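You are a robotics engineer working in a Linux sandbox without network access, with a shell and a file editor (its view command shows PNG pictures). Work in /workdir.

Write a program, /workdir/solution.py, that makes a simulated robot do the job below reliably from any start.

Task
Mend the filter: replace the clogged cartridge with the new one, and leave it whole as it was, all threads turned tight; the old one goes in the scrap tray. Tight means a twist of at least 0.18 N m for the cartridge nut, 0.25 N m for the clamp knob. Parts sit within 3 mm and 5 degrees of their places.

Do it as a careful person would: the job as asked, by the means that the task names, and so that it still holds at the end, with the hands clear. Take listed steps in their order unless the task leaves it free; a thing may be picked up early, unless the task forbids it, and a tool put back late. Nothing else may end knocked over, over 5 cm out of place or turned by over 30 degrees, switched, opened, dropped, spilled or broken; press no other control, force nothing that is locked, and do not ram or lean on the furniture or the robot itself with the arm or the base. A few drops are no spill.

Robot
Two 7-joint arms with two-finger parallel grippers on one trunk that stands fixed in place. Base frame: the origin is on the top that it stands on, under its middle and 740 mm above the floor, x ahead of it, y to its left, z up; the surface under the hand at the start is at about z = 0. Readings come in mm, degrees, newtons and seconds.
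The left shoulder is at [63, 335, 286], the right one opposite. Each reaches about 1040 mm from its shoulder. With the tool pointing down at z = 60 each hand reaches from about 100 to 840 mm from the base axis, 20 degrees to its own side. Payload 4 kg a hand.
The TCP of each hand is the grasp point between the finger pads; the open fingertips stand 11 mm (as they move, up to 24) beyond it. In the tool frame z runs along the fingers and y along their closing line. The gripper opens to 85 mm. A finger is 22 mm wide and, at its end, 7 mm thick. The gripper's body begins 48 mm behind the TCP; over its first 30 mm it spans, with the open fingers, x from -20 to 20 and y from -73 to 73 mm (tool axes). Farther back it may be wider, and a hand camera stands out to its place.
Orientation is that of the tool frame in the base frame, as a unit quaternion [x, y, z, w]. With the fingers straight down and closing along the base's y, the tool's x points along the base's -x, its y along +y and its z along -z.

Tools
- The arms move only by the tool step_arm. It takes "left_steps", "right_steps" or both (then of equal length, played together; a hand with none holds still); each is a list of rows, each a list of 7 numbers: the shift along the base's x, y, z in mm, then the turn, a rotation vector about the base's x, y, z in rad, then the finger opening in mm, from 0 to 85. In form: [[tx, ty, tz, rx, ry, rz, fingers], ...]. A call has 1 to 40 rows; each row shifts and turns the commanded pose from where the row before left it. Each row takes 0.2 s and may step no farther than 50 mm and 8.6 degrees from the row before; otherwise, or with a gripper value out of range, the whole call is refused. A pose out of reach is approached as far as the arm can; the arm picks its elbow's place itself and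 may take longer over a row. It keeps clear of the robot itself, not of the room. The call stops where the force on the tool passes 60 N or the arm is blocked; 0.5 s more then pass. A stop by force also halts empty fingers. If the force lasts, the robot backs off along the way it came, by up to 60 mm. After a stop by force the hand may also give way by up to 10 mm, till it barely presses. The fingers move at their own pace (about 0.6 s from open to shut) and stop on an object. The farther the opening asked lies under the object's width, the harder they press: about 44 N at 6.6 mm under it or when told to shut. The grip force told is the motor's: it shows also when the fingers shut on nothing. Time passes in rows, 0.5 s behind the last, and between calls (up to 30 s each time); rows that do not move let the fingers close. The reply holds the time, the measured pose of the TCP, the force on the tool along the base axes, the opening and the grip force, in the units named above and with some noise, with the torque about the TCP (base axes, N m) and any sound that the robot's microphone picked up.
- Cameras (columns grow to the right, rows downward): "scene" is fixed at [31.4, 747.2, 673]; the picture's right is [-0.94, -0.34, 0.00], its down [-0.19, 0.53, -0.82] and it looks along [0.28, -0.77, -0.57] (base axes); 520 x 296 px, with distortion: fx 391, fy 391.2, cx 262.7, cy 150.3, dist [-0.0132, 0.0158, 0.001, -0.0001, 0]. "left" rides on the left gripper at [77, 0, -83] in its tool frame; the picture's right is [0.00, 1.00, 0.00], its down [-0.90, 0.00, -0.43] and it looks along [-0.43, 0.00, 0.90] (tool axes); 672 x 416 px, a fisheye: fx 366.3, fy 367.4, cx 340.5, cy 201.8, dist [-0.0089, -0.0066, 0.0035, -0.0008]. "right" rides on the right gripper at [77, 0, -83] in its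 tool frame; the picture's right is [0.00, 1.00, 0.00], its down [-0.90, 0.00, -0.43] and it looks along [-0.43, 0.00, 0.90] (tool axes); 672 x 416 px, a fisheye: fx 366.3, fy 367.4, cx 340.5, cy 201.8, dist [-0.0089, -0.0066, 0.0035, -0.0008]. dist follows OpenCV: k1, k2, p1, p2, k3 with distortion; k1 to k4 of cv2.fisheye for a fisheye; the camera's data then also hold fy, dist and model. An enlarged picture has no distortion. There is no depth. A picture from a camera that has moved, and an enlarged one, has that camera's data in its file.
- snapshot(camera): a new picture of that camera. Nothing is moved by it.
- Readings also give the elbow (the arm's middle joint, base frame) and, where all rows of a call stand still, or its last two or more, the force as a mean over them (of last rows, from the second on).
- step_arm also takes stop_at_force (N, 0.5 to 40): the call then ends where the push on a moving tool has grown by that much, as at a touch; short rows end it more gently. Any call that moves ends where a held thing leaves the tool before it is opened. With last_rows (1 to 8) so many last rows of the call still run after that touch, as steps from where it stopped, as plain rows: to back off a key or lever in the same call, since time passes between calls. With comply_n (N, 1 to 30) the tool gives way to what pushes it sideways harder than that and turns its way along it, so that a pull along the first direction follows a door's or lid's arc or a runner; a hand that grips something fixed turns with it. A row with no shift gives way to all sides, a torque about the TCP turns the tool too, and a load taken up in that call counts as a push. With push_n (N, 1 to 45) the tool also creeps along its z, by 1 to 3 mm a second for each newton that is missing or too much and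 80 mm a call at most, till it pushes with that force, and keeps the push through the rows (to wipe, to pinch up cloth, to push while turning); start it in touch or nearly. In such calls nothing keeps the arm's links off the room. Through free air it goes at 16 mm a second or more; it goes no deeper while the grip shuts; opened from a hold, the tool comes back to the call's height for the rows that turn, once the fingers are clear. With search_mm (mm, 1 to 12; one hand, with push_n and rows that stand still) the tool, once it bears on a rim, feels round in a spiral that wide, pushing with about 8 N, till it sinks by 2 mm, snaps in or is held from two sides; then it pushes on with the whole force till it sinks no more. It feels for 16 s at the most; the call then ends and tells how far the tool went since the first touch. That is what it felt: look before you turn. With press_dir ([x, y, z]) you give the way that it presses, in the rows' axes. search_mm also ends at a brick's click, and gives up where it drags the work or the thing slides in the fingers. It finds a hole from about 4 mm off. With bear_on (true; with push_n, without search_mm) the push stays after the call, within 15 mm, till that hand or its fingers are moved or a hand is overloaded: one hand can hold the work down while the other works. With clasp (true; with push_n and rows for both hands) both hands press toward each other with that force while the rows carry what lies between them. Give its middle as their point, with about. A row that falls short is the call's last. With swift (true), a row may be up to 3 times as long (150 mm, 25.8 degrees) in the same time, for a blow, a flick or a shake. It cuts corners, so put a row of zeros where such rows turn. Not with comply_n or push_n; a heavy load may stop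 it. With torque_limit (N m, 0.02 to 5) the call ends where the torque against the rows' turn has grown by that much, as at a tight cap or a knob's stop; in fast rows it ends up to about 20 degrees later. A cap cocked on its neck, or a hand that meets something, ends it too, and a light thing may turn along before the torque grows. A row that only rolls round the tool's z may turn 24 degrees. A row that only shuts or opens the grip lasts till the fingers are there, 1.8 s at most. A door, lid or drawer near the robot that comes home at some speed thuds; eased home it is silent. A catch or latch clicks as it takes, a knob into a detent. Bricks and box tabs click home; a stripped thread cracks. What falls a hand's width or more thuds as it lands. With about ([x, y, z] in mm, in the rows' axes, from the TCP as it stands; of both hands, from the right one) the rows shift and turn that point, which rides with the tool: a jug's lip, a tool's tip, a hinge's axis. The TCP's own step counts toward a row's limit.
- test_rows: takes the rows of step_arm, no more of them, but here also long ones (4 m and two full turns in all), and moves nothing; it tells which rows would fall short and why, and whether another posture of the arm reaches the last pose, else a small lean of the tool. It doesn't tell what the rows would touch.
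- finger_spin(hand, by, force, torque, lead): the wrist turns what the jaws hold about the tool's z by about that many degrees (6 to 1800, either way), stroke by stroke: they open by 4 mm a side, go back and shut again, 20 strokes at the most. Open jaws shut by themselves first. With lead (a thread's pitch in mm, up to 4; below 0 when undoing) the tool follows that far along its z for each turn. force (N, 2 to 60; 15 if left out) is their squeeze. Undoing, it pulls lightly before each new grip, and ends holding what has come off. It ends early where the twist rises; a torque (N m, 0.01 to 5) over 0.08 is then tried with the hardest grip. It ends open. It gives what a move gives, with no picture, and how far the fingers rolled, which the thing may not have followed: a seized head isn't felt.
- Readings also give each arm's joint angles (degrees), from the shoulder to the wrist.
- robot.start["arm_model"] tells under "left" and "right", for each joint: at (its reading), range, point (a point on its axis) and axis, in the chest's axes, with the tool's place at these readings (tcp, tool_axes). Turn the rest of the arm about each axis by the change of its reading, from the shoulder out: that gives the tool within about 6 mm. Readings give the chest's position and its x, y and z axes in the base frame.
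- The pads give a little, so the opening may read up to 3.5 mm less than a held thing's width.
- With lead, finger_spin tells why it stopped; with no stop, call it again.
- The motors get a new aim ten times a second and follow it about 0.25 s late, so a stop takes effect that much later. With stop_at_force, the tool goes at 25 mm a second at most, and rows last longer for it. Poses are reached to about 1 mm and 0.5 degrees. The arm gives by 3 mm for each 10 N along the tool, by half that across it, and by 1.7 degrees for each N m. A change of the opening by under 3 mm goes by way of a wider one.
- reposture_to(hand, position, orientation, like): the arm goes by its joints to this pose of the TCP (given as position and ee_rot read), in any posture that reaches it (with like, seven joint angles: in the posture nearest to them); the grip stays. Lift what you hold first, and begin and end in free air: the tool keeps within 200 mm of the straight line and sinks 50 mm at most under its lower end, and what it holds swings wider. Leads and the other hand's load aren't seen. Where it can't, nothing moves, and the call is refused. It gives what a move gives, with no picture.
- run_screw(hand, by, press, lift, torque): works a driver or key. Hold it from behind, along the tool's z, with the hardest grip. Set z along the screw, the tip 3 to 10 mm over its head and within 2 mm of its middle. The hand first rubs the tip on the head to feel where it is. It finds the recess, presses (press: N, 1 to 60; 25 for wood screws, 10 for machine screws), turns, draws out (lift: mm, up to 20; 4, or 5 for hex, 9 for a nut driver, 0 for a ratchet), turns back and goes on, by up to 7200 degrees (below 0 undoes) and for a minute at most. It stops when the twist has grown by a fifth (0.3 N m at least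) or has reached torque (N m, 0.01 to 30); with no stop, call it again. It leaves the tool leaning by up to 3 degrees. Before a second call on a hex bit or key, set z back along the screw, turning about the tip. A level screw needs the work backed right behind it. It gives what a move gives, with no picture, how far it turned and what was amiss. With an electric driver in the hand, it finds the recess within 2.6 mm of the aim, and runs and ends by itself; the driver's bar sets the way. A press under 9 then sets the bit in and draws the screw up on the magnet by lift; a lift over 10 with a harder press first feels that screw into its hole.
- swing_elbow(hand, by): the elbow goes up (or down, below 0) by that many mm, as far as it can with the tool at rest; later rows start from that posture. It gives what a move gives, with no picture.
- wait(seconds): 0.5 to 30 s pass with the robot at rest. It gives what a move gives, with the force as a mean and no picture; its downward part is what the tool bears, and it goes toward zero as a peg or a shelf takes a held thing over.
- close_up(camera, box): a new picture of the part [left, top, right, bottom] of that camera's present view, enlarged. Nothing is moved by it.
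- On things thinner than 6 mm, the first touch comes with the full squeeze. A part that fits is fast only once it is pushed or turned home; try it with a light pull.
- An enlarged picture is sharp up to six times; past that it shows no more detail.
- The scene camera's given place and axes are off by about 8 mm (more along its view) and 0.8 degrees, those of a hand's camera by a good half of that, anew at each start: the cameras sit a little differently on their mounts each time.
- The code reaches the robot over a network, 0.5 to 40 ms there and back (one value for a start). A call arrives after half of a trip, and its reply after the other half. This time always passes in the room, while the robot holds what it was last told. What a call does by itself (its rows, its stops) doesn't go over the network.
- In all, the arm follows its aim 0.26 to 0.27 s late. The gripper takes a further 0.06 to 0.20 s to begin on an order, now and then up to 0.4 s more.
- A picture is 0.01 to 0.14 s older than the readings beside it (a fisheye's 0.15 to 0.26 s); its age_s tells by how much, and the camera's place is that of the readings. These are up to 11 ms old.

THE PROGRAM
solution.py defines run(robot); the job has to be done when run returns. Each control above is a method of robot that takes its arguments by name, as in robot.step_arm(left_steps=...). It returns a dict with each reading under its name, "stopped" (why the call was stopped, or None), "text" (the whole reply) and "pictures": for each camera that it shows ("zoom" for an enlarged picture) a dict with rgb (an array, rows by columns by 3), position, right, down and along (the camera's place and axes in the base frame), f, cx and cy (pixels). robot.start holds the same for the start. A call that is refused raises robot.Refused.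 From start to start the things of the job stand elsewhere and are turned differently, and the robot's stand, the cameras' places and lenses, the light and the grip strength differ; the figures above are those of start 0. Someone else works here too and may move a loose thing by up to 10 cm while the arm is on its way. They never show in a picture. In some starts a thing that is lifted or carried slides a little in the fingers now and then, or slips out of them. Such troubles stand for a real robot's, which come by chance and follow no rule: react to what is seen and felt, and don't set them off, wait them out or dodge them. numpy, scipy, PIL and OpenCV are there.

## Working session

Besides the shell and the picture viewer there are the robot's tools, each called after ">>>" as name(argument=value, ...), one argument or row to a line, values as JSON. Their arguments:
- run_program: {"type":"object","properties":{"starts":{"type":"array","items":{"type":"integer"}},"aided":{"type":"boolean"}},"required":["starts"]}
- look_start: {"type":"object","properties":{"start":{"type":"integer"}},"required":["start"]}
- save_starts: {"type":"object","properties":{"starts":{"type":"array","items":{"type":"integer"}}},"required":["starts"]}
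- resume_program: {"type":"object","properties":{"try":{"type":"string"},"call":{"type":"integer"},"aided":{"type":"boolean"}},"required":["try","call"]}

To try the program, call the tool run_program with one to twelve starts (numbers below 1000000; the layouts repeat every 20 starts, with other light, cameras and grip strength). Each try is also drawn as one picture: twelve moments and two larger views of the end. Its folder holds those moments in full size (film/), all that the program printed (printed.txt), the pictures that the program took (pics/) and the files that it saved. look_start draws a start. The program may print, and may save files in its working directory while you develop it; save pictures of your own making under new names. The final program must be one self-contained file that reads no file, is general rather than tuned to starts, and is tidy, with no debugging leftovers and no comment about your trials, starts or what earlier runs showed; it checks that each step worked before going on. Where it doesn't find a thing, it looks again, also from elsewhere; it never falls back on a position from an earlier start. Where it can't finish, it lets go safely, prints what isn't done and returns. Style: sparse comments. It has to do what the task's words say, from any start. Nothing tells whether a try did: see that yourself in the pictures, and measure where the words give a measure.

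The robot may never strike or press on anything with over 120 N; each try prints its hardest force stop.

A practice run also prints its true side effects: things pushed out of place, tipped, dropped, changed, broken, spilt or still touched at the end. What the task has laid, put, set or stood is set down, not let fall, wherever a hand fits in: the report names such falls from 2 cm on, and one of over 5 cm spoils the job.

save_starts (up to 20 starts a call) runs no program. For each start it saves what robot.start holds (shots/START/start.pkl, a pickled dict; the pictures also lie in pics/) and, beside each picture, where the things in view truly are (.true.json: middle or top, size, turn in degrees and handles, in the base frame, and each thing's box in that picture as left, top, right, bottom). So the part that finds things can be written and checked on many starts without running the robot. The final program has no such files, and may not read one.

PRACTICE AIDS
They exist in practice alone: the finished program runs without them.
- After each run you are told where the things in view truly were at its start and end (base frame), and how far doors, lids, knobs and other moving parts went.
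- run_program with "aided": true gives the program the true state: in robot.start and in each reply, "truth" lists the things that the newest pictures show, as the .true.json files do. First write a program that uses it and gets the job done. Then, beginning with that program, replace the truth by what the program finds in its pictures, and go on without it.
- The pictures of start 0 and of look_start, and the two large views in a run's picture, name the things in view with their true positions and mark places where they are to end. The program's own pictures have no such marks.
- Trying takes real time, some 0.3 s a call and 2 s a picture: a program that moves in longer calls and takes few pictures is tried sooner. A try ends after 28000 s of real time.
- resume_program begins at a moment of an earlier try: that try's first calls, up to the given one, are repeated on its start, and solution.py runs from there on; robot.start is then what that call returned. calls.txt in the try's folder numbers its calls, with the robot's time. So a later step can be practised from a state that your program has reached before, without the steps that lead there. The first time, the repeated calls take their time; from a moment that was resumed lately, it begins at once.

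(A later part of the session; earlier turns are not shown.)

```bash
cd /workdir && cat src/c_view.py src/d_scene.py
```

```text
class Camera:
    """The hand's camera: its mount as given, and a correction found from pictures."""

    def __init__(self, hand):
        self.hand = hand
        self.lens = hand.robot.start['pictures']['right']
        back = hand.rot.inv()
        self.place = back.apply(self.lens['position'] - hand.pos)
        self.axes = back.apply([self.lens[k] for k in ('right', 'down', 'along')])
        self.fix = np.zeros(6)

    def mount(self):
        turn = Rot.from_rotvec(np.radians(self.fix[:3])).as_matrix()
        return self.place + self.fix[3:] @ self.axes, turn @ self.axes

    def wide(self):
        self.hand.pause()
        return View(self, self.hand.robot.snapshot(camera='right')['pictures']['right'])

    def close(self, point, radius):
        """An enlarged picture of a ball around a point."""
        self.hand.pause()
        whole = View(self, self.lens)
        size = np.array(self.lens['rgb'].shape[1::-1])
        half = min(whole.focal[0] * radius / np.linalg.norm(point - whole.eye), size[1] / 2)
        middle = np.clip(whole.project(point), half, size - half)
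        box = [int(v) for v in (*(middle - half), *(middle + half))]
        return View(self, self.hand.robot.close_up(camera='right', box=box)['pictures']['zoom'])


class View:
    """One picture, with the pose of the hand that took it."""

    def __init__(self, camera, picture):
        self.camera = camera
        self.pos, self.rot, self.opening = camera.hand.pos, camera.hand.rot, camera.hand.width
        self.focal = np.array([picture['f'], picture.get('fy', picture['f'])])
        self.middle = np.array([picture['cx'], picture['cy']])
        self.fisheye = picture['dist'] if picture.get('model') == 'fisheye' else None
        self.rgb = cv2.GaussianBlur(picture['rgb'].astype(np.float32), (0, 0), 1.0)
        self.size = np.array(self.rgb.shape[1::-1])
        self.refresh()
        log = np.log(self.rgb + 12)
        light, tint = log.mean(2), log[..., [0, 2]] - log[..., [1]]
        green = (tint.sum(2) < -0.2) & (tint.max(2) < 0.02)
        green = green if green.mean() > 0.02 else np.ones_like(green)
        light = light - np.median(light[green])
        table = (np.linalg.norm(tint - np.median(tint[green], 0), axis=2) < 0.13) & (light > -0.6)
        self.maps = dict(light=light, red=tint[..., 0], table=table, dark=light < -0.45,
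                         nut=(tint[..., 0] > 0.3) & (tint[..., 1] > -0.25),
                         tray=(tint[..., 0] > 0.05) & (tint[..., 1] < -0.35))

    def refresh(self):
        place, axes = self.camera.mount()
        self.eye, self.axes = self.pos + self.rot.apply(place), self.rot.apply(axes)

    def project(self, points):
        p = (points - self.eye) @ self.axes.T
        if self.fisheye is None:
            return p[..., :2] / p[..., 2:] * self.focal + self.middle
        off = np.hypot(p[..., 0], p[..., 1]) + 1e-9
        angle = np.arctan2(off, p[..., 2])
        bent = angle * np.polyval([*self.fisheye[::-1], 1], angle ** 2)
        return p[..., :2] * (bent / off)[..., None] * self.focal + self.middle

    def on_level(self, pixels, z):
        """Where the rays through these pixels meet a level."""
        m = (np.asarray(pixels, float) - self.middle) / self.focal
        if self.fisheye is not None:
            bent = np.linalg.norm(m, axis=-1, keepdims=True) + 1e-9
            angle = bent / np.polyval([*self.fisheye[::-1], 1], bent ** 2)
            m = m / bent * np.tan(np.minimum(angle, 1.5))
        rays = np.concatenate([m, np.ones_like(m[..., :1])], -1) @ self.axes
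        return self.eye + rays * (z - self.eye[2]) / np.minimum(rays[..., 2:], -1e-3)

    def inside(self, pixels):
        return ((pixels > 1) & (pixels < self.size - 2)).all(-1)

    def shows(self, name, points):
        """The named mask at these points; False outside the picture."""
        pixels = self.project(points)
        u, v = np.moveaxis(np.clip(np.rint(pixels), 0, self.size - 1).astype(int), -1, 0)
        return self.maps[name][v, u] & self.inside(pixels)

    def behind_fingers(self, points):
        """Whether the line of sight to these points also meets a finger."""
        back = self.rot.inv()
        eye = back.apply(self.eye - self.pos)
        rays = back.apply(points - self.eye)
        hit = np.zeros(len(points), bool)
        for x in (-12, 0, 12):
            p = eye + rays * (x - eye[0]) / np.minimum(rays[:, :1], -1e-6)
            side = np.abs(p[:, 1]) - self.opening / 2
            hit |= (p[:, 2] < finger_reach(self.opening) + 2) & (side > -2) & (side < 16 + np.maximum(-p[:, 2], 0))
        return hit


def circle(radius, z, count=24):
    angles = np.arange(count) * 2 * np.pi / count
    return np.c_[radius * np.cos(angles), radius * np.sin(angles), np.full(count, float(z))]


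def meets(points, eye, solids, grow=0.0, beyond=False):
    """Whether the sight line to each point (or on past it) passes through a coaxial cylinder."""
    way = eye - points
    way[:, 2] += 1e-9
    nearest = -(points[:, :2] * way[:, :2]).sum(1) / (way[:, :2] ** 2).sum(1)
    hit = np.zeros(len(points), bool)
    for radius, low, high in solids:
        ends = np.clip(np.sort((np.array([low, high]) - points[:, 2:]) / way[:, 2:]), -9 if beyond else 0, 1)
        t = np.clip(nearest, ends[:, 0], ends[:, 1])[:, None]
        hit |= (np.hypot(*(points + way * t)[:, :2].T) < radius + grow) & (ends[:, 1] > ends[:, 0] + 1e-3)
    return hit


def find_edges(view, kind, points, outer, span):
    """Looks for an edge within span mm across each point: the points with one, their pixels and normals."""
    pixels = view.project(points)
    normals = view.project(outer) - pixels
    normals /= np.linalg.norm(normals, axis=1, keepdims=True)
    reach = max(2.0, span * view.focal[0] / np.linalg.norm(points[0] - view.eye))
    steps = np.arange(-reach - 1, reach + 1.01, 0.5)
    line = pixels[:, None] + normals[:, None] * steps[:, None]
    channel, sign = kind
    values = map_coordinates(view.maps[channel], [line[..., 1], line[..., 0]], order=1, mode='nearest')
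    slope = sign * (values[:, :-2] - values[:, 2:])
    best = np.clip(slope.argmax(1), 1, slope.shape[1] - 2)
    before, peak, after = (slope[np.arange(len(best)), best + k] for k in (-1, 0, 1))
    good = (peak > 0.04) & (peak >= before) & (peak >= after) & view.inside(line).all(1)
    offset = steps[best + 1] + 0.25 * (before - after) / np.minimum(before - 2 * peak + after, -1e-6)
    return points[good], (pixels + normals * offset[:, None])[good], normals[good]


def filter_edges(view, xy):
    """The filter's sharp circles where they show: kind of edge, points, and the same a little outward."""
    base = at(xy, 0)
    for radius, z, *kind in FILTER_RINGS:
        points, outer = circle(radius, z, 96), circle(radius + 0.5, z, 96)
        hidden = meets(points, view.eye - base, [s for s in FILTER_SOLIDS if s[2] > z + 1], 2)
        seen = ~hidden & ~view.behind_fingers(points + base)
        if seen.any():
            yield kind, points[seen] + base, outer[seen] + base


def best_shift(view, edges, span):
    """The shift in pixels, up to span mm, that lays these edges best on the picture's."""
    votes, reach, slopes = 0.0, None, {}
    for (channel, sign), points, outer in edges:
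        scale = view.focal[0] / np.linalg.norm(points[0] - view.eye)
        reach = reach or int(span * scale)
        if channel not in slopes:
            smooth = cv2.GaussianBlur(view.maps[channel], (0, 0), 2.5)
            slopes[channel] = [np.pad(g, reach) for g in np.gradient(smooth)[::-1]]
        pixels = view.project(points)
        normals = view.project(outer) - pixels
        normals *= -sign / np.linalg.norm(normals, axis=1, keepdims=True)
        keep = view.inside(pixels)
        for (u, v), normal in zip(np.rint(pixels[keep]).astype(int), normals[keep]):
            window = np.s_[v:v + 2 * reach + 1, u:u + 2 * reach + 1]
            votes += np.clip(slopes[channel][0][window] * normal[0] + slopes[channel][1][window] * normal[1], -0.04, 0.04)
    if np.ndim(votes) == 0:
        return np.zeros(2)
    return np.array(np.unravel_index(np.argmax(votes), votes.shape))[::-1] - reach


def solve(start, misses, middle, spread, scale):
    """Robust least squares for misses (pixels) that count little beyond scale, with a prior."""
    x = np.array(start, float)
    for _ in range(5):
        miss = misses(x)
        slope = np.array([(misses(x + 0.01 * e) - miss) / 0.01 for e in np.eye(len(x))]).T
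        weight = 1 / (1 + (miss / scale) ** 2) / 16
        x -= np.linalg.solve(slope.T * weight @ slope + np.diag(1 / spread ** 2),
                             slope.T * weight @ miss + (x - middle) / spread ** 2)
    return x, misses(x)


def fit_filter(camera, views, xy, span):
    """Fits the filter's axis and the camera's correction together; also gives the share of edges met."""
    def axis(x):
        camera.fix = x[2:]
        for view in views:
            view.refresh()
        return at(x, 0)

    def mark_misses(x):
        point = axis(x) + 55 * UP
        return np.concatenate([view.project(point) - mark for view, mark in zip(views, marks)])

    def edge_misses(x):
        shift = axis(x) - base
        return np.concatenate([((v.project(p + shift) - u) * n).sum(1) for v, p, u, n in found])

    x = np.r_[xy[:2], camera.fix]
    prior = np.r_[xy[:2], np.zeros(6)], np.array([30, 30, 0.5, 0.5, 0.5, 4, 4, 4])
    base = axis(x)
    marks = [view.project(base + 55 * UP) + best_shift(view, filter_edges(view, base), span) for view in views]
    x, _ = solve(x, mark_misses, *prior, 50)
    for span in (4, 2.5, 1.5, 1):
        base = axis(x)
        sought = [(view, edge) for view in views for edge in filter_edges(view, base)]
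        found = [(view, *find_edges(view, *edge, span)) for view, edge in sought]
        x, misses = solve(x, edge_misses, *prior, 1.5 * span)
    return x[:2], (np.abs(misses) < 2.5).sum() / sum(len(edge[1]) for _, edge in sought)


def outline_edges(view, shape, foot, rot):
    """The end circles of a nearly upright part, where they bound it in a view."""
    eye = rot.inv().apply(view.eye - foot)
    ends = [(r, z) for r, low, high in shape.solids for z in (low, high)]
    points, outer = (np.concatenate([circle(r + grow, z, 96) for r, z in ends]) for grow in (0, 0.3))
    keep = ~meets(outer, eye, shape.solids, beyond=True)
    points, outer = foot + rot.apply(points[keep]), foot + rot.apply(outer[keep])
    free = ~view.behind_fingers(points)
    return [(shape.edge, points[free], outer[free])] if free.any() else []


def fit_part(view, shape, pose, spread, span):
    """Fits the free values of pose(values) -> (foot, rotation) to a part's outline; also gives the share met."""
    def moved(points, values):
        new_foot, new_rot = pose(values)
        return view.project(new_foot + (new_rot * rot.inv()).apply(points - foot))

    spread = np.array(spread, float)
    x = zero = np.zeros(len(spread))
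    foot, rot = pose(x)
    edges = outline_edges(view, shape, foot, rot)
    if not edges:
        return x, 0.0
    middle = edges[0][1].mean(0, keepdims=True)
    mark = view.project(middle) + best_shift(view, edges, span)
    x, _ = solve(x, lambda v: (moved(middle, v) - mark)[0] * 4, zero, spread, 1e3)
    for span in (3, 2, 1.2):
        foot, rot = pose(x)
        edges = outline_edges(view, shape, foot, rot)
        if not edges:
            return x, 0.0
        points, pixels, normals = find_edges(view, *edges[0], span)
        if len(points) < 10:
            return x, 0.0
        scale = view.focal[0] / np.linalg.norm(foot - view.eye)
        x, misses = solve(x, lambda v: ((moved(points, v) - pixels) * normals).sum(1), zero, spread, 0.4 * span * scale)
    return x, (np.abs(misses) < 0.9 * scale).sum() / len(edges[0][1])


def grid(x_range, y_range, step):
    x, y = np.meshgrid(np.arange(*x_range, step), np.arange(*y_range, step), indexing='ij')
    return np.c_[x.ravel(), y.ravel(), np.zeros(x.size)]


def disc(radius, z):
    return np.r_[circle(radius, z, 12), circle(radius / 2, z, 6)]


def share(view, name, places, points):
    return view.shows(name, places[:, None] + points).mean(1)


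def spot_filter(views):
    """Rough places of the filter, best first: a red nut over a plate with bare table around it."""
    found = []
    for view in views:
        count, _, stats, middles = cv2.connectedComponentsWithStats(view.maps['nut'].astype(np.uint8))
        for k in range(1, count):
            rough = view.on_level(middles[k], 92)
            area = stats[k, 4] * (np.linalg.norm(rough - view.eye) / view.focal[0]) ** 2
            if 100 < area < 2500:
                places = at(rough, 0) + grid((-30, 31), (-30, 31), 3)
                score = sum(filter_score(v, places) for v in views) / len(views)
                found.append((score.max(), places[score.argmax(), :2]))
    return [xy for score, xy in sorted(found, key=lambda f: -f[0]) if score > 0.25]


def filter_score(view, places):
    covered = 1 - share(view, 'table', places, np.r_[circle(47, 10), circle(18, FILTER_TOP), circle(19, 92)])
    alone = share(view, 'table', places, circle(95, 0))
    snug = share(view, 'table', places, circle(62, 5)) + share(view, 'table', places, circle(27, FILTER_TOP))
    red = share(view, 'nut', places, circle(18, 92)) - share(view, 'nut', places, circle(25, 92))
    return covered ** 4 * alone * (0.4 + red + 0.1 * snug)


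def spot_tray(views):
    """Middle, axes and half sizes of the yellow tray, from a view that shows the whole of it."""
    best, least = None, 45
    for view in views:
        mask = view.maps['tray'].astype(np.uint8)
        outlines = [c[:, 0] for c in cv2.findContours(mask, cv2.RETR_EXTERNAL, cv2.CHAIN_APPROX_NONE)[0] if len(c) > 100]
        if outlines:
            points = view.on_level(max(outlines, key=len), 36)[:, :2]
            middle, size, angle = cv2.minAreaRect(points.astype(np.float32))
            misfit = np.abs(np.sort(size) - [140, 160]).sum()
            if misfit < least:
                least = misfit
                best = np.array(middle), np.array([heading(angle)[:2], heading(angle + 90)[:2]]), np.array(size) / 2
    return best


class Scene:
    """Where things are, and how much room they leave the hand."""
    LEVELS = np.arange(0, 300, 20)

    def __init__(self, shoulders):
        self.shoulders = shoulders
        self.cells = grid((-100, 760), (-560, 561), 10)
        self.open = np.zeros((len(self.cells), len(self.LEVELS)), bool)
        self.filter = None
        self.tray = None
        self.loose = {}

    def carve(self, view):
        """Space through which the table is seen is empty."""
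        self.open |= view.shows('table', self.cells[:, None] + self.LEVELS[:, None] * UP)

    def in_tray(self, points, margin=0.0):
        middle, axes, half = self.tray
        return (np.abs((points[..., :2] - middle) @ axes.T) < half + margin).all(-1)

    def obstacles(self, skip=()):
        """Points on top of everything that stands on the table."""
        heights = 20.0 * np.cumprod(~self.open, 1).sum(1)

        def near(xy, radius):
            return np.hypot(*(self.cells[:, :2] - xy[:2]).T) < radius
        heights[near(self.filter, 100)] = np.minimum(heights[near(self.filter, 100)], 40)
        heights[self.in_tray(self.cells, 20)] = np.minimum(heights[self.in_tray(self.cells, 20)], 40)
        tops = [self.cells[heights > 0] + heights[heights > 0, None] * UP]
        tops += [at(xy, 0) + circle(70, 350) for xy in self.shoulders]
        if 'filter' not in skip:
            tops.append(at(self.filter, 0) + np.r_[disc(42, 125), disc(21, FILTER_TOP)])
        tops += [at(xy, 0) + disc(shape.radius, shape.height)
                 for name, (shape, xy) in self.loose.items() if name not in skip]
        return np.concatenate(tops)

    def forget(self, xy, radius):
        self.open[np.hypot(*(self.cells[:, :2] - xy[:2]).T) < radius] = True


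def hand_balls(opening):
    """Balls in the tool's frame that wrap the hand and its camera."""
    side, tip = opening / 2, finger_reach(opening)
    half = [(0, side + 3, tip - 9, 10), (0, side + 6, -10, 13), (0, side + 16, -35, 17), (0, 53, -63, 22), (0, 20, -63, 22)]
    whole = [(0, 0, -115, 48), (45, 0, -100, 25), (77, 0, -95, 30)]
    return np.array(half + [(x, -y, z, r) for x, y, z, r in half] + whole, float)


def clearance(tops, pos, rot, opening):
    """Room between the hand in a pose and the obstacles."""
    balls = hand_balls(opening)
    way = (pos + rot.apply(balls[:, :3]))[:, None] - tops[np.hypot(*(tops[:, :2] - pos[:2]).T) < 260]
    way[..., 2] = np.maximum(way[..., 2], 0)
    return (np.linalg.norm(way, axis=2).min(1, initial=200) - balls[:, 3]).min()
```

```bash
cd /workdir && cat src/e_job.py dev/hooks.py
```

```text
PARTS = {'knob': KNOB, 'cover': COVER, 'nut': NUT, 'old cartridge': CARTRIDGE, 'new cartridge': CARTRIDGE}
YAWS = np.arange(-315, 91, 15.0)
LOOKOUTS = ((230, -170), (340, -110), (320, 60), (220, 130))


class Job:
    def __init__(self, robot):
        self.robot = robot
        self.hand = Hand(robot)
        self.camera = Camera(self.hand)
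        start = robot.start
        self.shoulder, self.left_shoulder = (
            at(start['arm_model'][side]['point'][0], 0) + start['chest position'] for side in ('right', 'left'))
        self.scene = Scene((self.shoulder, self.left_shoulder))
        self.sweep = None

    def park_left(self):
        """Swings the idle arm out to its own side."""
        pos = np.array(self.robot.start['left_position'], float)
        way = (pos - self.left_shoulder)[:2]
        angles = np.linspace(np.degrees(np.arctan2(way[1], way[0])), 55, 17)
        radii, levels = np.linspace(np.linalg.norm(way), 330, 17), np.linspace(pos[2], 430, 17)
        path = [at(self.left_shoulder, z) + r * heading(a) for a, r, z in zip(angles, radii, levels)]
        turn = float(np.radians(angles[1] - angles[0]))
        self.robot.step_arm(left_steps=[[*map(float, d), 0.0, 0.0, turn, 85.0] for d in np.diff(path, axis=0)])

    def look_down(self, xy, height=500):
        """A wide picture from straight above a place."""
        hand = self.hand
        pos = at(xy, height) - attitude(hand.aim_yaw, -20).apply(self.camera.place)
        hand.rise(min(pos[2], 280))
        hand.attempt(pos, tilt=-20)
        view = self.camera.wide()
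        self.scene.carve(view)
        return view

    def survey(self):
        self.hand.fingers(85)
        views = [self.look_down(xy) for xy in LOOKOUTS]
        self.scene.tray = spot_tray(views)
        self.scene.filter = spot_filter(views)[0]
        self.scene.loose['new cartridge'] = CARTRIDGE, self.truth('new cartridge')
        self.scene.forget(self.scene.loose['new cartridge'][1], 50)

    def free_sweep(self):
        """The widest range of yaws through which the hand can roll over the filter."""
        hand, xy = self.hand, self.scene.filter
        tops = self.scene.obstacles(skip=['filter'])
        free = np.array([clearance(tops, at(xy, 99), attitude(y), 60) > 10 for y in YAWS])
        here = int(np.abs(YAWS - hand.aim_yaw).argmin())
        for z in (99, 135, 190, 270):
            for end, order in ((0, -1), (-1, 1)):
                short = hand.short_rows([(at(xy, z), YAWS[here], 0), (at(xy, z), YAWS[end], 0)])
                free[here::order] &= ~short[-len(YAWS[here::order]):]
        edges = np.flatnonzero(np.diff(np.r_[0, free, 0])).reshape(-1, 2)
        first, last = max(edges, key=np.diff) if len(edges) else (0, 0)
        if last - first < 9:
            raise Trouble('the hand has no room to turn over the filter')
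        return YAWS[first] + 10, YAWS[last - 1] - 10

    def find_axis(self):
        """Finds the filter's axis, and the camera's error, from pictures taken all round it."""
        hand, scene = self.hand, self.scene
        hand.go([260, 0, 330], tilt=0)
        hand.roll(-180)
        self.sweep = low, high = self.free_sweep()
        yaws = np.linspace(min(high, low + 240), low, 4)
        hand.roll(yaws[0])
        hand.go(at(scene.filter, 285))
        views = [self.camera.close(at(scene.filter, 50), 80)]
        scene.filter, met = fit_filter(self.camera, views, scene.filter, 22)
        hand.go(at(scene.filter, 190))
        for yaw in yaws:
            hand.roll(yaw)
            views.append(self.camera.close(at(scene.filter, 65), 70))
        scene.filter, met = fit_filter(self.camera, views, scene.filter, 12)
        self.note('axis', scene.filter, met, self.camera.fix, self.sweep)

    def grasp(self, shape, light=False):
        hand = self.hand
        hand.fingers(shape.width - 9 if light else 0)
        if abs(hand.width - shape.width) > 3.5:
            raise Trouble('the fingers did not close on the part')
        hand.held = shape

    def release(self, opening):
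        self.hand.held = None
        self.hand.fingers(opening)

    def comes_up(self):
        """Pulls lightly; a part that is still on its thread holds the hand back."""
        hand = self.hand
        start = hand.aim.copy()
        hand.go(start + 4 * UP, rest=3)
        self.note('pull', hand.force, hand.pos - start)
        if hand.force[2] > -2.5:
            return True
        hand.go(start)
        return False

    def unscrew(self, shape):
        hand, (low, high) = self.hand, self.sweep
        turned = 0.0
        while turned < 10 * 360:
            self.grasp(shape)
            stroke = high - hand.aim_yaw
            if not hand.roll(high, shape.pitch * stroke / 360):
                raise Trouble('the thread will not undo')
            turned += stroke
            if self.comes_up():
                self.note('free after', turned / 360)
                return
            self.release(shape.width + 10)
            hand.roll(low)
            hand.settle(at(self.scene.filter, shape.seat + shape.grip + shape.pitch * turned / 360))
        raise Trouble('the thread does not end')

    def take_off(self, name):
        hand, shape, xy = self.hand, PARTS[name], self.scene.filter
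        low, high = self.sweep
        hand.opening = min(85, shape.width + 24)
        yaw = low if shape.pitch else float(np.clip(hand.aim_yaw, low, high))
        self.travel(at(xy, max(185, shape.seat + shape.grip + 25)), yaw)
        self.shot(name + ' seated', at(xy, shape.seat + shape.height / 2), 60)
        if hand.feel_down(shape.seat + shape.grip, 6, 5):
            raise Trouble('the hand met something over the filter')
        hand.settle(at(xy, shape.seat + shape.grip))
        if shape.pitch:
            self.unscrew(shape)
        else:
            self.grasp(shape)
        hand.go(at(hand.aim, ROD_TOP + 14 + shape.grip), step=12)
        self.shot(name + ' lifted', hand.pos + (shape.height / 2 - shape.grip) * UP, shape.radius + 25)

    def travel(self, pos, yaw, tilt=0.0):
        """Over everything to a pose, by way of the open middle if the straight way is barred."""
        hand = self.hand
        level = max(pos[2], hand.aim[2])
        if gap(pos, hand.aim) > 10 or abs(yaw - hand.aim_yaw) > 10:
            level = max(level, FILTER_TOP + 5 + (hand.held.grip if hand.held else 25))
        hand.rise(level)
        start, end, hub = hand.aim, at(pos, level), at((280, 0), level)
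        ways = [[(end, hand.aim_yaw, 0), (end, yaw, 0)], [(start, hand.aim_yaw, 0), (start, yaw, 0), (end, yaw, 0)],
                [(hub, hand.aim_yaw, 0), (hub, yaw, 0)]]
        way = next((w for w in ways if hand.reaches(w + [(end, yaw, tilt)])), None)
        if way is None:
            raise Trouble('there is no way there')
        for place, turn, lean in way + [(end, yaw, tilt), (pos, yaw, tilt)]:
            if turn != hand.aim_yaw:
                hand.roll(turn)
            elif np.linalg.norm(place - hand.aim) > 0.01 or lean != hand.aim_tilt:
                hand.go(place, tilt=lean, step=30 if hand.held else 45)

    def stance(self, point, depth, opening, skip=(), near=None, tilts=(0,)):
        """A pose in reach, with room for the hand, that has a point depth mm ahead of the TCP; or None."""
        hand = self.hand
        near = hand.aim_yaw if near is None else near
        tops = self.scene.obstacles(skip)
        for tilt in tilts:
            poses = []
            for yaw in (hand.aim_yaw, *YAWS[1:-1]):
                rot = attitude(yaw, tilt)
                pos = point - depth * rot.apply(UP)
                room = clearance(tops, pos, rot, opening)
                if room > 2 and 268 < np.linalg.norm(pos - WRIST * rot.apply(UP) - self.shoulder) < 725:
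                    poses.append((abs(yaw - near) / 25 - min(room, 28), pos, float(yaw)))
            for _, pos, yaw in sorted(poses, key=lambda p: p[0])[:12]:
                if not hand.short_rows([(at(pos, 230), yaw, tilt), (pos, yaw, tilt)], 30)[-2:].any():
                    return pos, yaw, tilt
        return None

    def free_spots(self, shape):
        """Bare places on the table with room for a part and the hand, nearest to the filter first."""
        tops = self.scene.obstacles()
        places = grid((100, 520), (-400, 400), 15)
        reach = np.hypot(*(places[:, :2] - self.shoulder[:2]).T)
        places = places[(reach > 320) & (reach < 620)]
        need = shape.radius + np.interp(tops[:, 2], [20, 60, 100, 200], [50, 60, 85, 110])
        spare = np.array([(np.hypot(*(tops[:, :2] - p[:2]).T) - need).min() for p in places])
        cost = np.hypot(*(places[:, :2] - self.scene.filter).T) + 20 * np.maximum(-spare, 0)
        return [places[k, :2] for k in np.argsort(cost) if spare[k] > -30]

    def set_down(self, name, pose, margin):
        hand, shape = self.hand, PARTS[name]
        pos, yaw, tilt = pose
        rest = pos[2] + shape.radius * abs(np.sin(np.radians(tilt)))
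        self.travel(at(pos, rest + margin), yaw, tilt)
        self.shot(name + ' over spot', hand.pos + (shape.height / 2 - shape.grip) * UP, shape.radius + 25)
        if not hand.feel_down(rest - 8):
            raise Trouble('the part met no ground')
        self.note('touch', name, hand.pos[2] - rest)
        xy = (hand.pos + shape.grip * hand.rot.apply(UP))[:2]
        self.release(min(85, shape.width + 24))
        self.scene.loose[name] = shape, xy
        hand.go(at(pos, rest + 70), step=30)
        self.shot(name + ' set', at(xy, shape.height / 2), shape.radius + 30)

    def park(self, name):
        shape = PARTS[name]
        for xy in self.free_spots(shape)[:12]:
            pose = self.stance(at(xy, 0), shape.grip, shape.width + 24)
            if pose:
                return self.set_down(name, pose, 18)
        raise Trouble('there is no room on the table')

    def scrap(self, name):
        middle = at(self.scene.tray[0], 4)
        outward = at(middle - self.shoulder, 0) / gap(middle, self.shoulder)
        pose = (self.stance(middle, CARTRIDGE.grip, 78)
                or self.stance(middle + 18 * outward, CARTRIDGE.grip, 78, tilts=(0, -7, 7, -14, 14, -20, 20)))
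        if not pose:
            raise Trouble('the tray is out of reach')
        self.set_down(name, pose, 50)

    def pick(self, name):
        hand, shape = self.hand, PARTS[name]
        hand.opening = min(85, shape.width + 31)
        xy = self.scene.loose[name][1]
        for _ in range(4):
            _, yaw, _ = self.stance(at(xy, 0), shape.grip, hand.opening, [name], self.sweep[1] if shape.pitch else None)
            self.travel(at(xy, shape.grip + 90), yaw)
            self.wide(name + ' wide')
            self.shot(name + ' below', at(xy, shape.height / 2), shape.radius + 30)
            xy = self.truth(name)
            self.scene.loose[name] = shape, xy
            if gap(xy, hand.aim) > 10:
                continue
            hand.go(at(xy, shape.grip + 35), step=30)
            hand.feel_down(shape.grip, 6, 5)
            hand.settle(at(xy, shape.grip))
            self.shot(name + ' between', at(xy, shape.height / 2), shape.radius + 25)
            xy = self.truth(name)
            if gap(xy, hand.aim) < 3:
                break
        self.grasp(shape)
        del self.scene.loose[name]
        hand.go(at(xy, shape.grip + 30), step=12)
        self.shot(name + ' picked', hand.pos + (shape.height / 2 - shape.grip) * UP, shape.radius + 25)

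    def put_on(self, name):
        hand, shape, xy = self.hand, PARTS[name], self.scene.filter
        low, high = self.sweep
        top = ROD_TOP + 14 + shape.grip
        self.travel(at(xy, top), high if shape.pitch else float(np.clip(hand.aim_yaw, low, high)))
        hand.settle(at(xy, top))
        self.shot(name + ' over rod', hand.pos + (shape.height / 2 - shape.grip) * UP, shape.radius + 25)
        touch = hand.feel_down(shape.seat + shape.grip - 6)
        self.note('on', name, touch, hand.pos - at(xy, shape.seat + shape.grip), hand.force)
        self.shot(name + ' on rod', hand.pos + (shape.height / 2 - shape.grip) * UP, shape.radius + 25)
        if shape.pitch:
            self.screw(shape)
        self.release(min(85, shape.width + 24))
        hand.rise(max(190, hand.aim[2] + 30))
        self.shot(name + ' seated', at(xy, shape.seat + shape.height / 2), 60)

    def screw(self, shape):
        hand, (low, high) = self.hand, self.sweep
        hand.go(hand.aim - 1.0 * UP)
        turned, slow, firm = 0.0, False, 0
        while turned < 9 * 360:
            if hand.aim_yaw < low + 8:
                if turned < 400:
                    self.note('caught', not self.comes_up())
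                self.release(shape.width + 10)
                hand.roll(high)
                hand.settle(at(self.scene.filter, max(hand.aim[2], shape.seat + shape.grip)))
                self.grasp(shape)
            yaw = hand.yaw
            if slow:
                hand.roll(hand.aim_yaw - 4)
                self.note('slow', round(turned), hand.torque)
                firm += hand.torque > shape.twist
                if firm == 2:
                    return
            else:
                slow = not hand.roll(low, -shape.pitch * (hand.aim_yaw - low) / 360, torque_limit=0.12)
            turned += yaw - hand.yaw
        raise Trouble('the thread does not get tight')

    def run(self):
        self.park_left()
        self.survey()
        self.find_axis()
        for name in ('knob', 'cover', 'nut'):
            self.take_off(name)
            self.park(name)
        self.take_off('old cartridge')
        self.scrap('old cartridge')
        for name in ('new cartridge', 'nut', 'cover', 'knob'):
            self.pick(name)
            self.put_on(name)
        self.hand.rise(280)


# ---- development only
import pickle, traceback
NAMES={'knob':'clamp knob','cover':'filter cover','nut':'cartridge nut','old cartridge':'clogged cartridge','new cartridge':'new cartridge'}
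class Log:
    def __init__(s,r): s._r=r; s.start=r.start; s.n=0; s.f=open('log.txt','w'); s.T={}; s.data=[]; s.job=None; s.tag=''; s.clock=0; s.see(r.start)
    def see(s,r):
        for t in r.get('truth') or []: s.T[t['name']]=t
    def w(s,*a): print(*a,file=s.f,flush=True)
    def __getattr__(s,name):
        def f(**k):
            r=getattr(s._r,name)(**k); s.n+=1; h='right'; s.see(r)
            if h+'_position' in r:
                s.clock=r['clock']
                q=Rot.from_quat(r[h+'_ee_rot']); x=q.apply([0,1,0])
                ex=[l[:200] for l in r['text'].split('\n') if not l.startswith(('left_','right_','chest','clock','right joints','left joints'))]
                s.w(s.n,name[:6],len(k.get('right_steps',[])),r['clock'],'p',r[h+'_position'],'yaw %.1f'%np.degrees(np.arctan2(-x[0],x[1])),'F',r.get(h+'_mean force',r[h+'_contact_force']),'T',r[h+'_torque'],'w',r[h+'_gripper_width'],'gf',r[h+'_grip_force'],*ex)
            elif name=='test_rows': s.w(s.n,name,r['text'][:150])
            elif r.get('pictures'):
                pic=dict(list(r['pictures'].values())[0]); H=s.job.hand
                pic['rgb']=cv2.imencode('.png',pic['rgb'])[1]
                s.data.append(dict(tag=s.tag,n=s.n,pic=pic,p=H.pos.copy(),q=H.rot.as_quat(),w=H.width,truth=r.get('truth'),fix=s.job.camera.fix.copy(),axis=s.job.scene.filter))
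                s.w(s.n,name,len(s.data)-1,s.tag,[(t['name'][-9:],t['centre'],t['tilt']) for t in r.get('truth') or [] if s.tag and NAMES.get(s.tag.split(' ')[0],NAMES.get(' '.join(s.tag.split(' ')[:2])))==t['name']]); s.tag=''
            return r
        return f
def _note(self,*a): self.robot.w('  #',*[np.round(x,2) if isinstance(x,(np.ndarray,float)) else x for x in a])
def _truth(self,name): return np.array(self.robot.T[NAMES[name]]['centre'][:2],float)
def _shot(self,tag,p,r): self.robot.tag=tag; return self.camera.close(np.array(p),r)
def _wide(self,tag): self.robot.tag=tag; return self.camera.wide()
Job.note=_note; Job.truth=_truth; Job.shot=_shot; Job.wide=_wide
def run(robot):
    log=Log(robot); job=log.job=Job(log)
    try:
        job.run(); print('done',log.clock)
    except Exception as e:
        log.w(traceback.format_exc()); print('FAILED',log.clock,repr(e))
        if isinstance(e,Trouble):
            try:
                job.hand.held=None; job.wide('after trouble'); job.hand.fingers(85); job.hand.rise(250); job.look_down(job.hand.aim,450)
                for xy in LOOKOUTS: job.look_down(xy)
            except Exception: pass
    finally:
        pickle.dump(dict(start={k:v for k,v in robot.start.items() if k!='pictures'}|{'pictures':{'right':robot.start['pictures']['right']}},data=log.data),open('data.pkl','wb'))
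```

```bash
cd /workdir && cat dev/ds.py dev/t_dims.py dev/t_ov.py dev/common.py dev/inhand.py dev/t_survey.py
```

```text
import sys,time; sys.path.insert(0,'/workdir/dev')
from common import *
for f in sorted(glob.glob('/workdir/src/[a-e]_*.py')): exec(open(f).read())
NAMES={'knob':'clamp knob','cover':'filter cover','nut':'cartridge nut','old':'clogged cartridge','new':'new cartridge'}
class Fake: pass
class Run:
    def __init__(s,name):
        P=pickle.load(open(f'/workdir/runs/{name}/data.pkl','rb')); s.D=P['data']; s.name=name
        r=Fake(); r.start=P['start']; s.h=Hand(r); s.cam=Camera(s.h); s.cam.fix=s.D[-1]['fix']; s.axis=s.D[-1]['axis']
    def rgb(s,k): return cv2.imdecode(s.D[k]['pic']['rgb'],1)
    def view(s,k):
        d=s.D[k]; s.h.pos=np.array(d['p'],float); s.h.rot=Rot.from_quat(d['q']); s.h.width=d['w']
        return View(s.cam,dict(d['pic'],rgb=s.rgb(k)))
    def true(s,k,name=None):
        d=s.D[k]; n=NAMES[name or d['tag'].split(' ')[0]]
        return next((t for t in d['truth'] or [] if t['name']==n),None)
    def find(s,pat):
        import re
        return [k for k,d in enumerate(s.D) if re.search(pat,d['tag'])]
if __name__=='__main__':
    ims=[];labs=[]; w=int(sys.argv[4])
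    for name in sys.argv[1].split(','):
        R=Run(name)
        for k in R.find(sys.argv[2]):
            im=Image.fromarray(R.rgb(k)); ims.append(im.resize((w,int(w*im.height/im.width)),Image.LANCZOS)); labs.append(f"{name[9:]}:{k} {R.D[k]['tag']}")
    sheet(ims,int(sys.argv[3]),'/workdir/view/a.png',labs)
from ds import *
from scipy.optimize import least_squares
import dataclasses
I=Rot.identity()
runs=[Run(n.split('/')[-1]) for n in sorted(glob.glob('/workdir/runs/013*'))]
for key,shape,circ in [('knob',KNOB,[(19.5,8),(19.5,21)]),('cover',COVER,[(18,86),(18,102)]),('nut',NUT,[(21,0),(21,3),(15,18)]),('new',CARTRIDGE,[(27,0),(27,55)])]:
    obs=[]; groups={}
    for R in runs:
        ks=R.find(f'^{key}.* (set|below|between)')
        for k in ks:
            v=R.view(k); t=R.true(k)
            if not t: continue
            c=at(t['centre'],0)
            x,met=fit_part(v,shape,lambda x:(c+[*x,0],I),[10,10],10)
            kind,pts,outer=outline_edges(v,shape,c+[*x,0],I)[0]
            P,U,N=find_edges(v,kind,pts,outer,1.5); L=P-c-[*x,0]
            g=groups.setdefault(R.name,len(groups))
            idx=np.array([np.argmin([abs(np.hypot(*l[:2])-r)+abs(l[2]-z) for r,z in circ]) for l in L])
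            obs.append((g,v,c,L[:,:2]/np.hypot(*L[:,:2].T)[:,None],idx,U,N,x,met,R.D[k]['tag']))
    def f(p):
        C=p[:2*len(circ)].reshape(-1,2); X=p[2*len(circ):].reshape(-1,2)
        return np.concatenate([((v.project(c+np.c_[X[g]+d*C[idx,:1],C[idx,1]])-U)*N).sum(1)/4 for g,v,c,d,idx,U,N,*_ in obs]+[X.ravel()/.3])
    r=least_squares(f,np.r_[np.ravel(circ),np.zeros(2*len(groups))],loss='soft_l1',f_scale=.5)
    print(key,np.round(r.x[:2*len(circ)],2),'med px',np.median(np.abs(r.fun))*4,'met',np.round(np.percentile([o[8] for o in obs],[0,10,50]),2),'err',np.round(np.abs([o[7] for o in obs]).max(),2))
from ds import *
I=Rot.identity(); ims=[]
def draw(v,rgb,shape,foot,rot,txt):
    im=rgb.copy()
    for kind,pts,outer in outline_edges(v,shape,foot,rot):
        for p in v.project(pts): cv2.circle(im,tuple(np.round(p).astype(int)),1,(255,0,255),-1)
        for p in find_edges(v,kind,pts,outer,1.2)[1]: cv2.circle(im,tuple(np.round(p).astype(int)),1,(0,255,255),-1)
    cv2.putText(im,txt,(130,160),0,0.7,(255,255,0),2); return im[130:550,126:546]
if __name__=='__main__':
  for n in ('013_start1','013_start16'):
    R=Run(n)
    for key,shape in (('knob',KNOB),('nut',NUT)):
        for k in R.find(f'^{key}.* (set|between)'):
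            v=R.view(k); c=at(R.true(k)['centre'],0); x,met=fit_part(v,shape,lambda x:(c+[*x,0],I),[10,10],10)
            ims.append(draw(v,R.rgb(k),shape,c+[*x,0],I,f'{np.round(x,1)} {met:.2f}'))
  sheet(ims,4,'/workdir/view/a.png')
import pickle,json,glob
import numpy as np
from PIL import Image, ImageDraw
def load(s): return pickle.load(open(f'/workdir/shots/{s}/start.pkl','rb'))
def truth(s):
    T={}
    for c in ['scene','left','right']:
        j=json.load(open(f'/workdir/shots/{s}/pics/000_{c}.true.json'))
        for t in j['things']: T[t['name']]=t
    return T
def sheet(ims,cols,path,labels=None):
    ims=[Image.fromarray(i) if isinstance(i,np.ndarray) else i for i in ims]
    w=max(i.width for i in ims);h=max(i.height for i in ims)
    rows=(len(ims)+cols-1)//cols
    S=Image.new('RGB',(w*cols,h*rows))
    d=ImageDraw.Draw(S)
    for k,i in enumerate(ims):
        S.paste(i,((k%cols)*w,(k//cols)*h))
        d.text(((k%cols)*w+3,(k//cols)*h+3),str(labels[k] if labels else k),fill=(255,255,0))
    S.save(path)
from ds import *
for name in sys.argv[1:]:
    R=Run(name); out=[]
    for k in R.find('lifted|over|picked|on rod'):
        d=R.D[k]; t=R.true(k); sh=PARTS[[p for p in PARTS if d['tag'].startswith(p)][0]]
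        if not t: out.append(d['tag'][:3]+'?'); continue
        e=Rot.from_quat(d['q']).inv().apply(np.array(t['centre'])-d['p'])-[0,0,sh.grip-sh.height/2]
        if np.abs(e).max()>1.9 or t['tilt']>1: out.append(f"{d['tag']} {np.round(e,1)} t{t['tilt']}")
    print(name,out)
import sys,time; sys.path.insert(0,'/workdir/dev')
from common import *
for f in ('a_head','b_hand','c_view','d_scene'): exec(open(f'/workdir/src/{f}.py').read())
class Fake: pass
def fakecam(s):
    r=Fake(); r.start=load(s%20); h=Hand(r); return h,Camera(h)
def mkview(h,cam,d,w=85):
    h.pos=np.array(d['p'],float); h.rot=Rot.from_quat(d['q']); h.width=d.get('w',w); return View(cam,d['pic'])
if __name__=='__main__':
  for s in [1,2,3,5,7,8,9,11,12,16,17,19]:
    D=pickle.load(open(f'runs/010_start{s}/data.pkl','rb')); h,cam=fakecam(s)
    V=[mkview(h,cam,d) for d in D[:2]]
    T=truth(s); T.update({t['name']:t for d in D for t in d['truth']})
    t0=time.time(); F=spot_filter(V); tr=spot_tray(V); t1=time.time()
    c=np.array(T['filter cover']['centre'][:2])
    C=[mkview(h,cam,d) for d in D[3:6]]
    xy,q=fit_filter(cam,C[:1],F[0],20); xy2,q2=fit_filter(cam,C,xy,10)
    print(s,[np.round(f-c) for f in F],np.round(tr[0]-T.get('scrap tray',{'centre':[0,0]})['centre'][:2]),np.round(tr[2]*2),np.round(xy-c,1),round(q,2),np.round(xy2-c,1),round(q2,2),np.round(cam.fix,1),'%.1f %.1f'%(t1-t0,time.time()-t1))
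```

```bash
cd /workdir && cat start0/pics/000_scene.json | head -40; cat shots/0/pics/000_scene.true.json; ls runs/013_start5; cat runs/013_start5/printed.txt | head -30
```

```text
{"position": [31.4, 747.2, 673.0], "right": [-0.9411, -0.338, 0.0], "down": [-0.192, 0.5347, -0.8229], "along": [0.2782, -0.7745, -0.5682], "f": 391.0, "cx": 262.7, "cy": 150.3, "fy": 391.2, "dist": [-0.0132, 0.0158, 0.001, -0.0001, 0], "model": "radial", "age_s": 0.103}{"time_s": 0.0, "things": [{"name": "new cartridge", "centre": [217.0, 23.0, 28.0], "size": [54.0, 54.0, 55.0], "yaw": 171.0, "tilt": 0, "foot_top_z": [0.0, 55.0], "box": [278, 177, 301, 207]}, {"name": "filter cover", "centre": [285.0, 200.0, 85.0], "size": [80.0, 80.0, 102.0], "yaw": -90.0, "tilt": 0, "foot_top_z": [34.0, 136.0], "box": [216, 193, 255, 245]}, {"name": "cartridge nut", "centre": [285.0, 200.0, 98.0], "size": [42.0, 42.0, 18.0], "yaw": -90.0, "tilt": 0, "foot_top_z": [89.0, 107.0], "box": [226, 207, 246, 221]}, {"name": "clamp knob", "centre": [285.0, 200.0, 147.0], "size": [40.0, 40.0, 22.0], "yaw": -90.0, "tilt": 0, "foot_top_z": [136.0, 158.0], "box": [225, 183, 245, 200]}, {"name": "clogged cartridge", "centre": [285.0, 200.0, 62.0], "size": [54.0, 54.0, 55.0], "yaw": -90.0, "tilt": 0, "foot_top_z": [34.0, 89.0], "box": [223, 207, 250, 241]}, {"name": "scrap", "top": [328.0, -177.0, 4.0], "size": [134.0, 154.0], "yaw": -64.0}, {"name": "scrap tray", "centre": [328.0, -177.0, 20.0], "size": [140.0, 160.0, 40.0], "yaw": -64.0, "tilt": 0, "foot_top_z": [0.0, 40.0], "box": [245, 126, 304, 164]}, {"name": "leaflet", "centre": [583.0, 206.0, 133.0], "size": [420.0, 193.0, 265.0], "yaw": -83.0, "tilt": 0, "foot_top_z": [0.0, 265.0], "box": [-2, 75, 192, 292]}]}calls.txt
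data.pkl
film
film.png
log.txt
pics
printed.txt
solution.py
FAILED 668.1 Slipped('a part slipped out of the fingers')
```

View /workdir/start0/pics/000_scene.png

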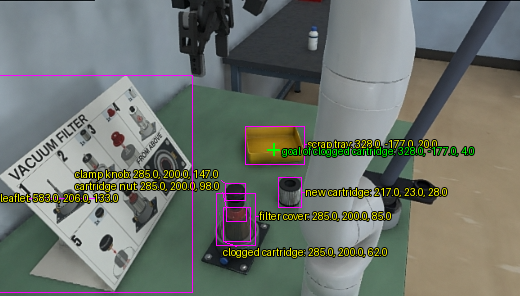

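```bash
cd /workdir && python dev/ds.py 013_start1 '.' 8 240 && python -c "
from PIL import Image; print(Image.open('view/a.png').size)"
```

```text
(1920, 1440)
```

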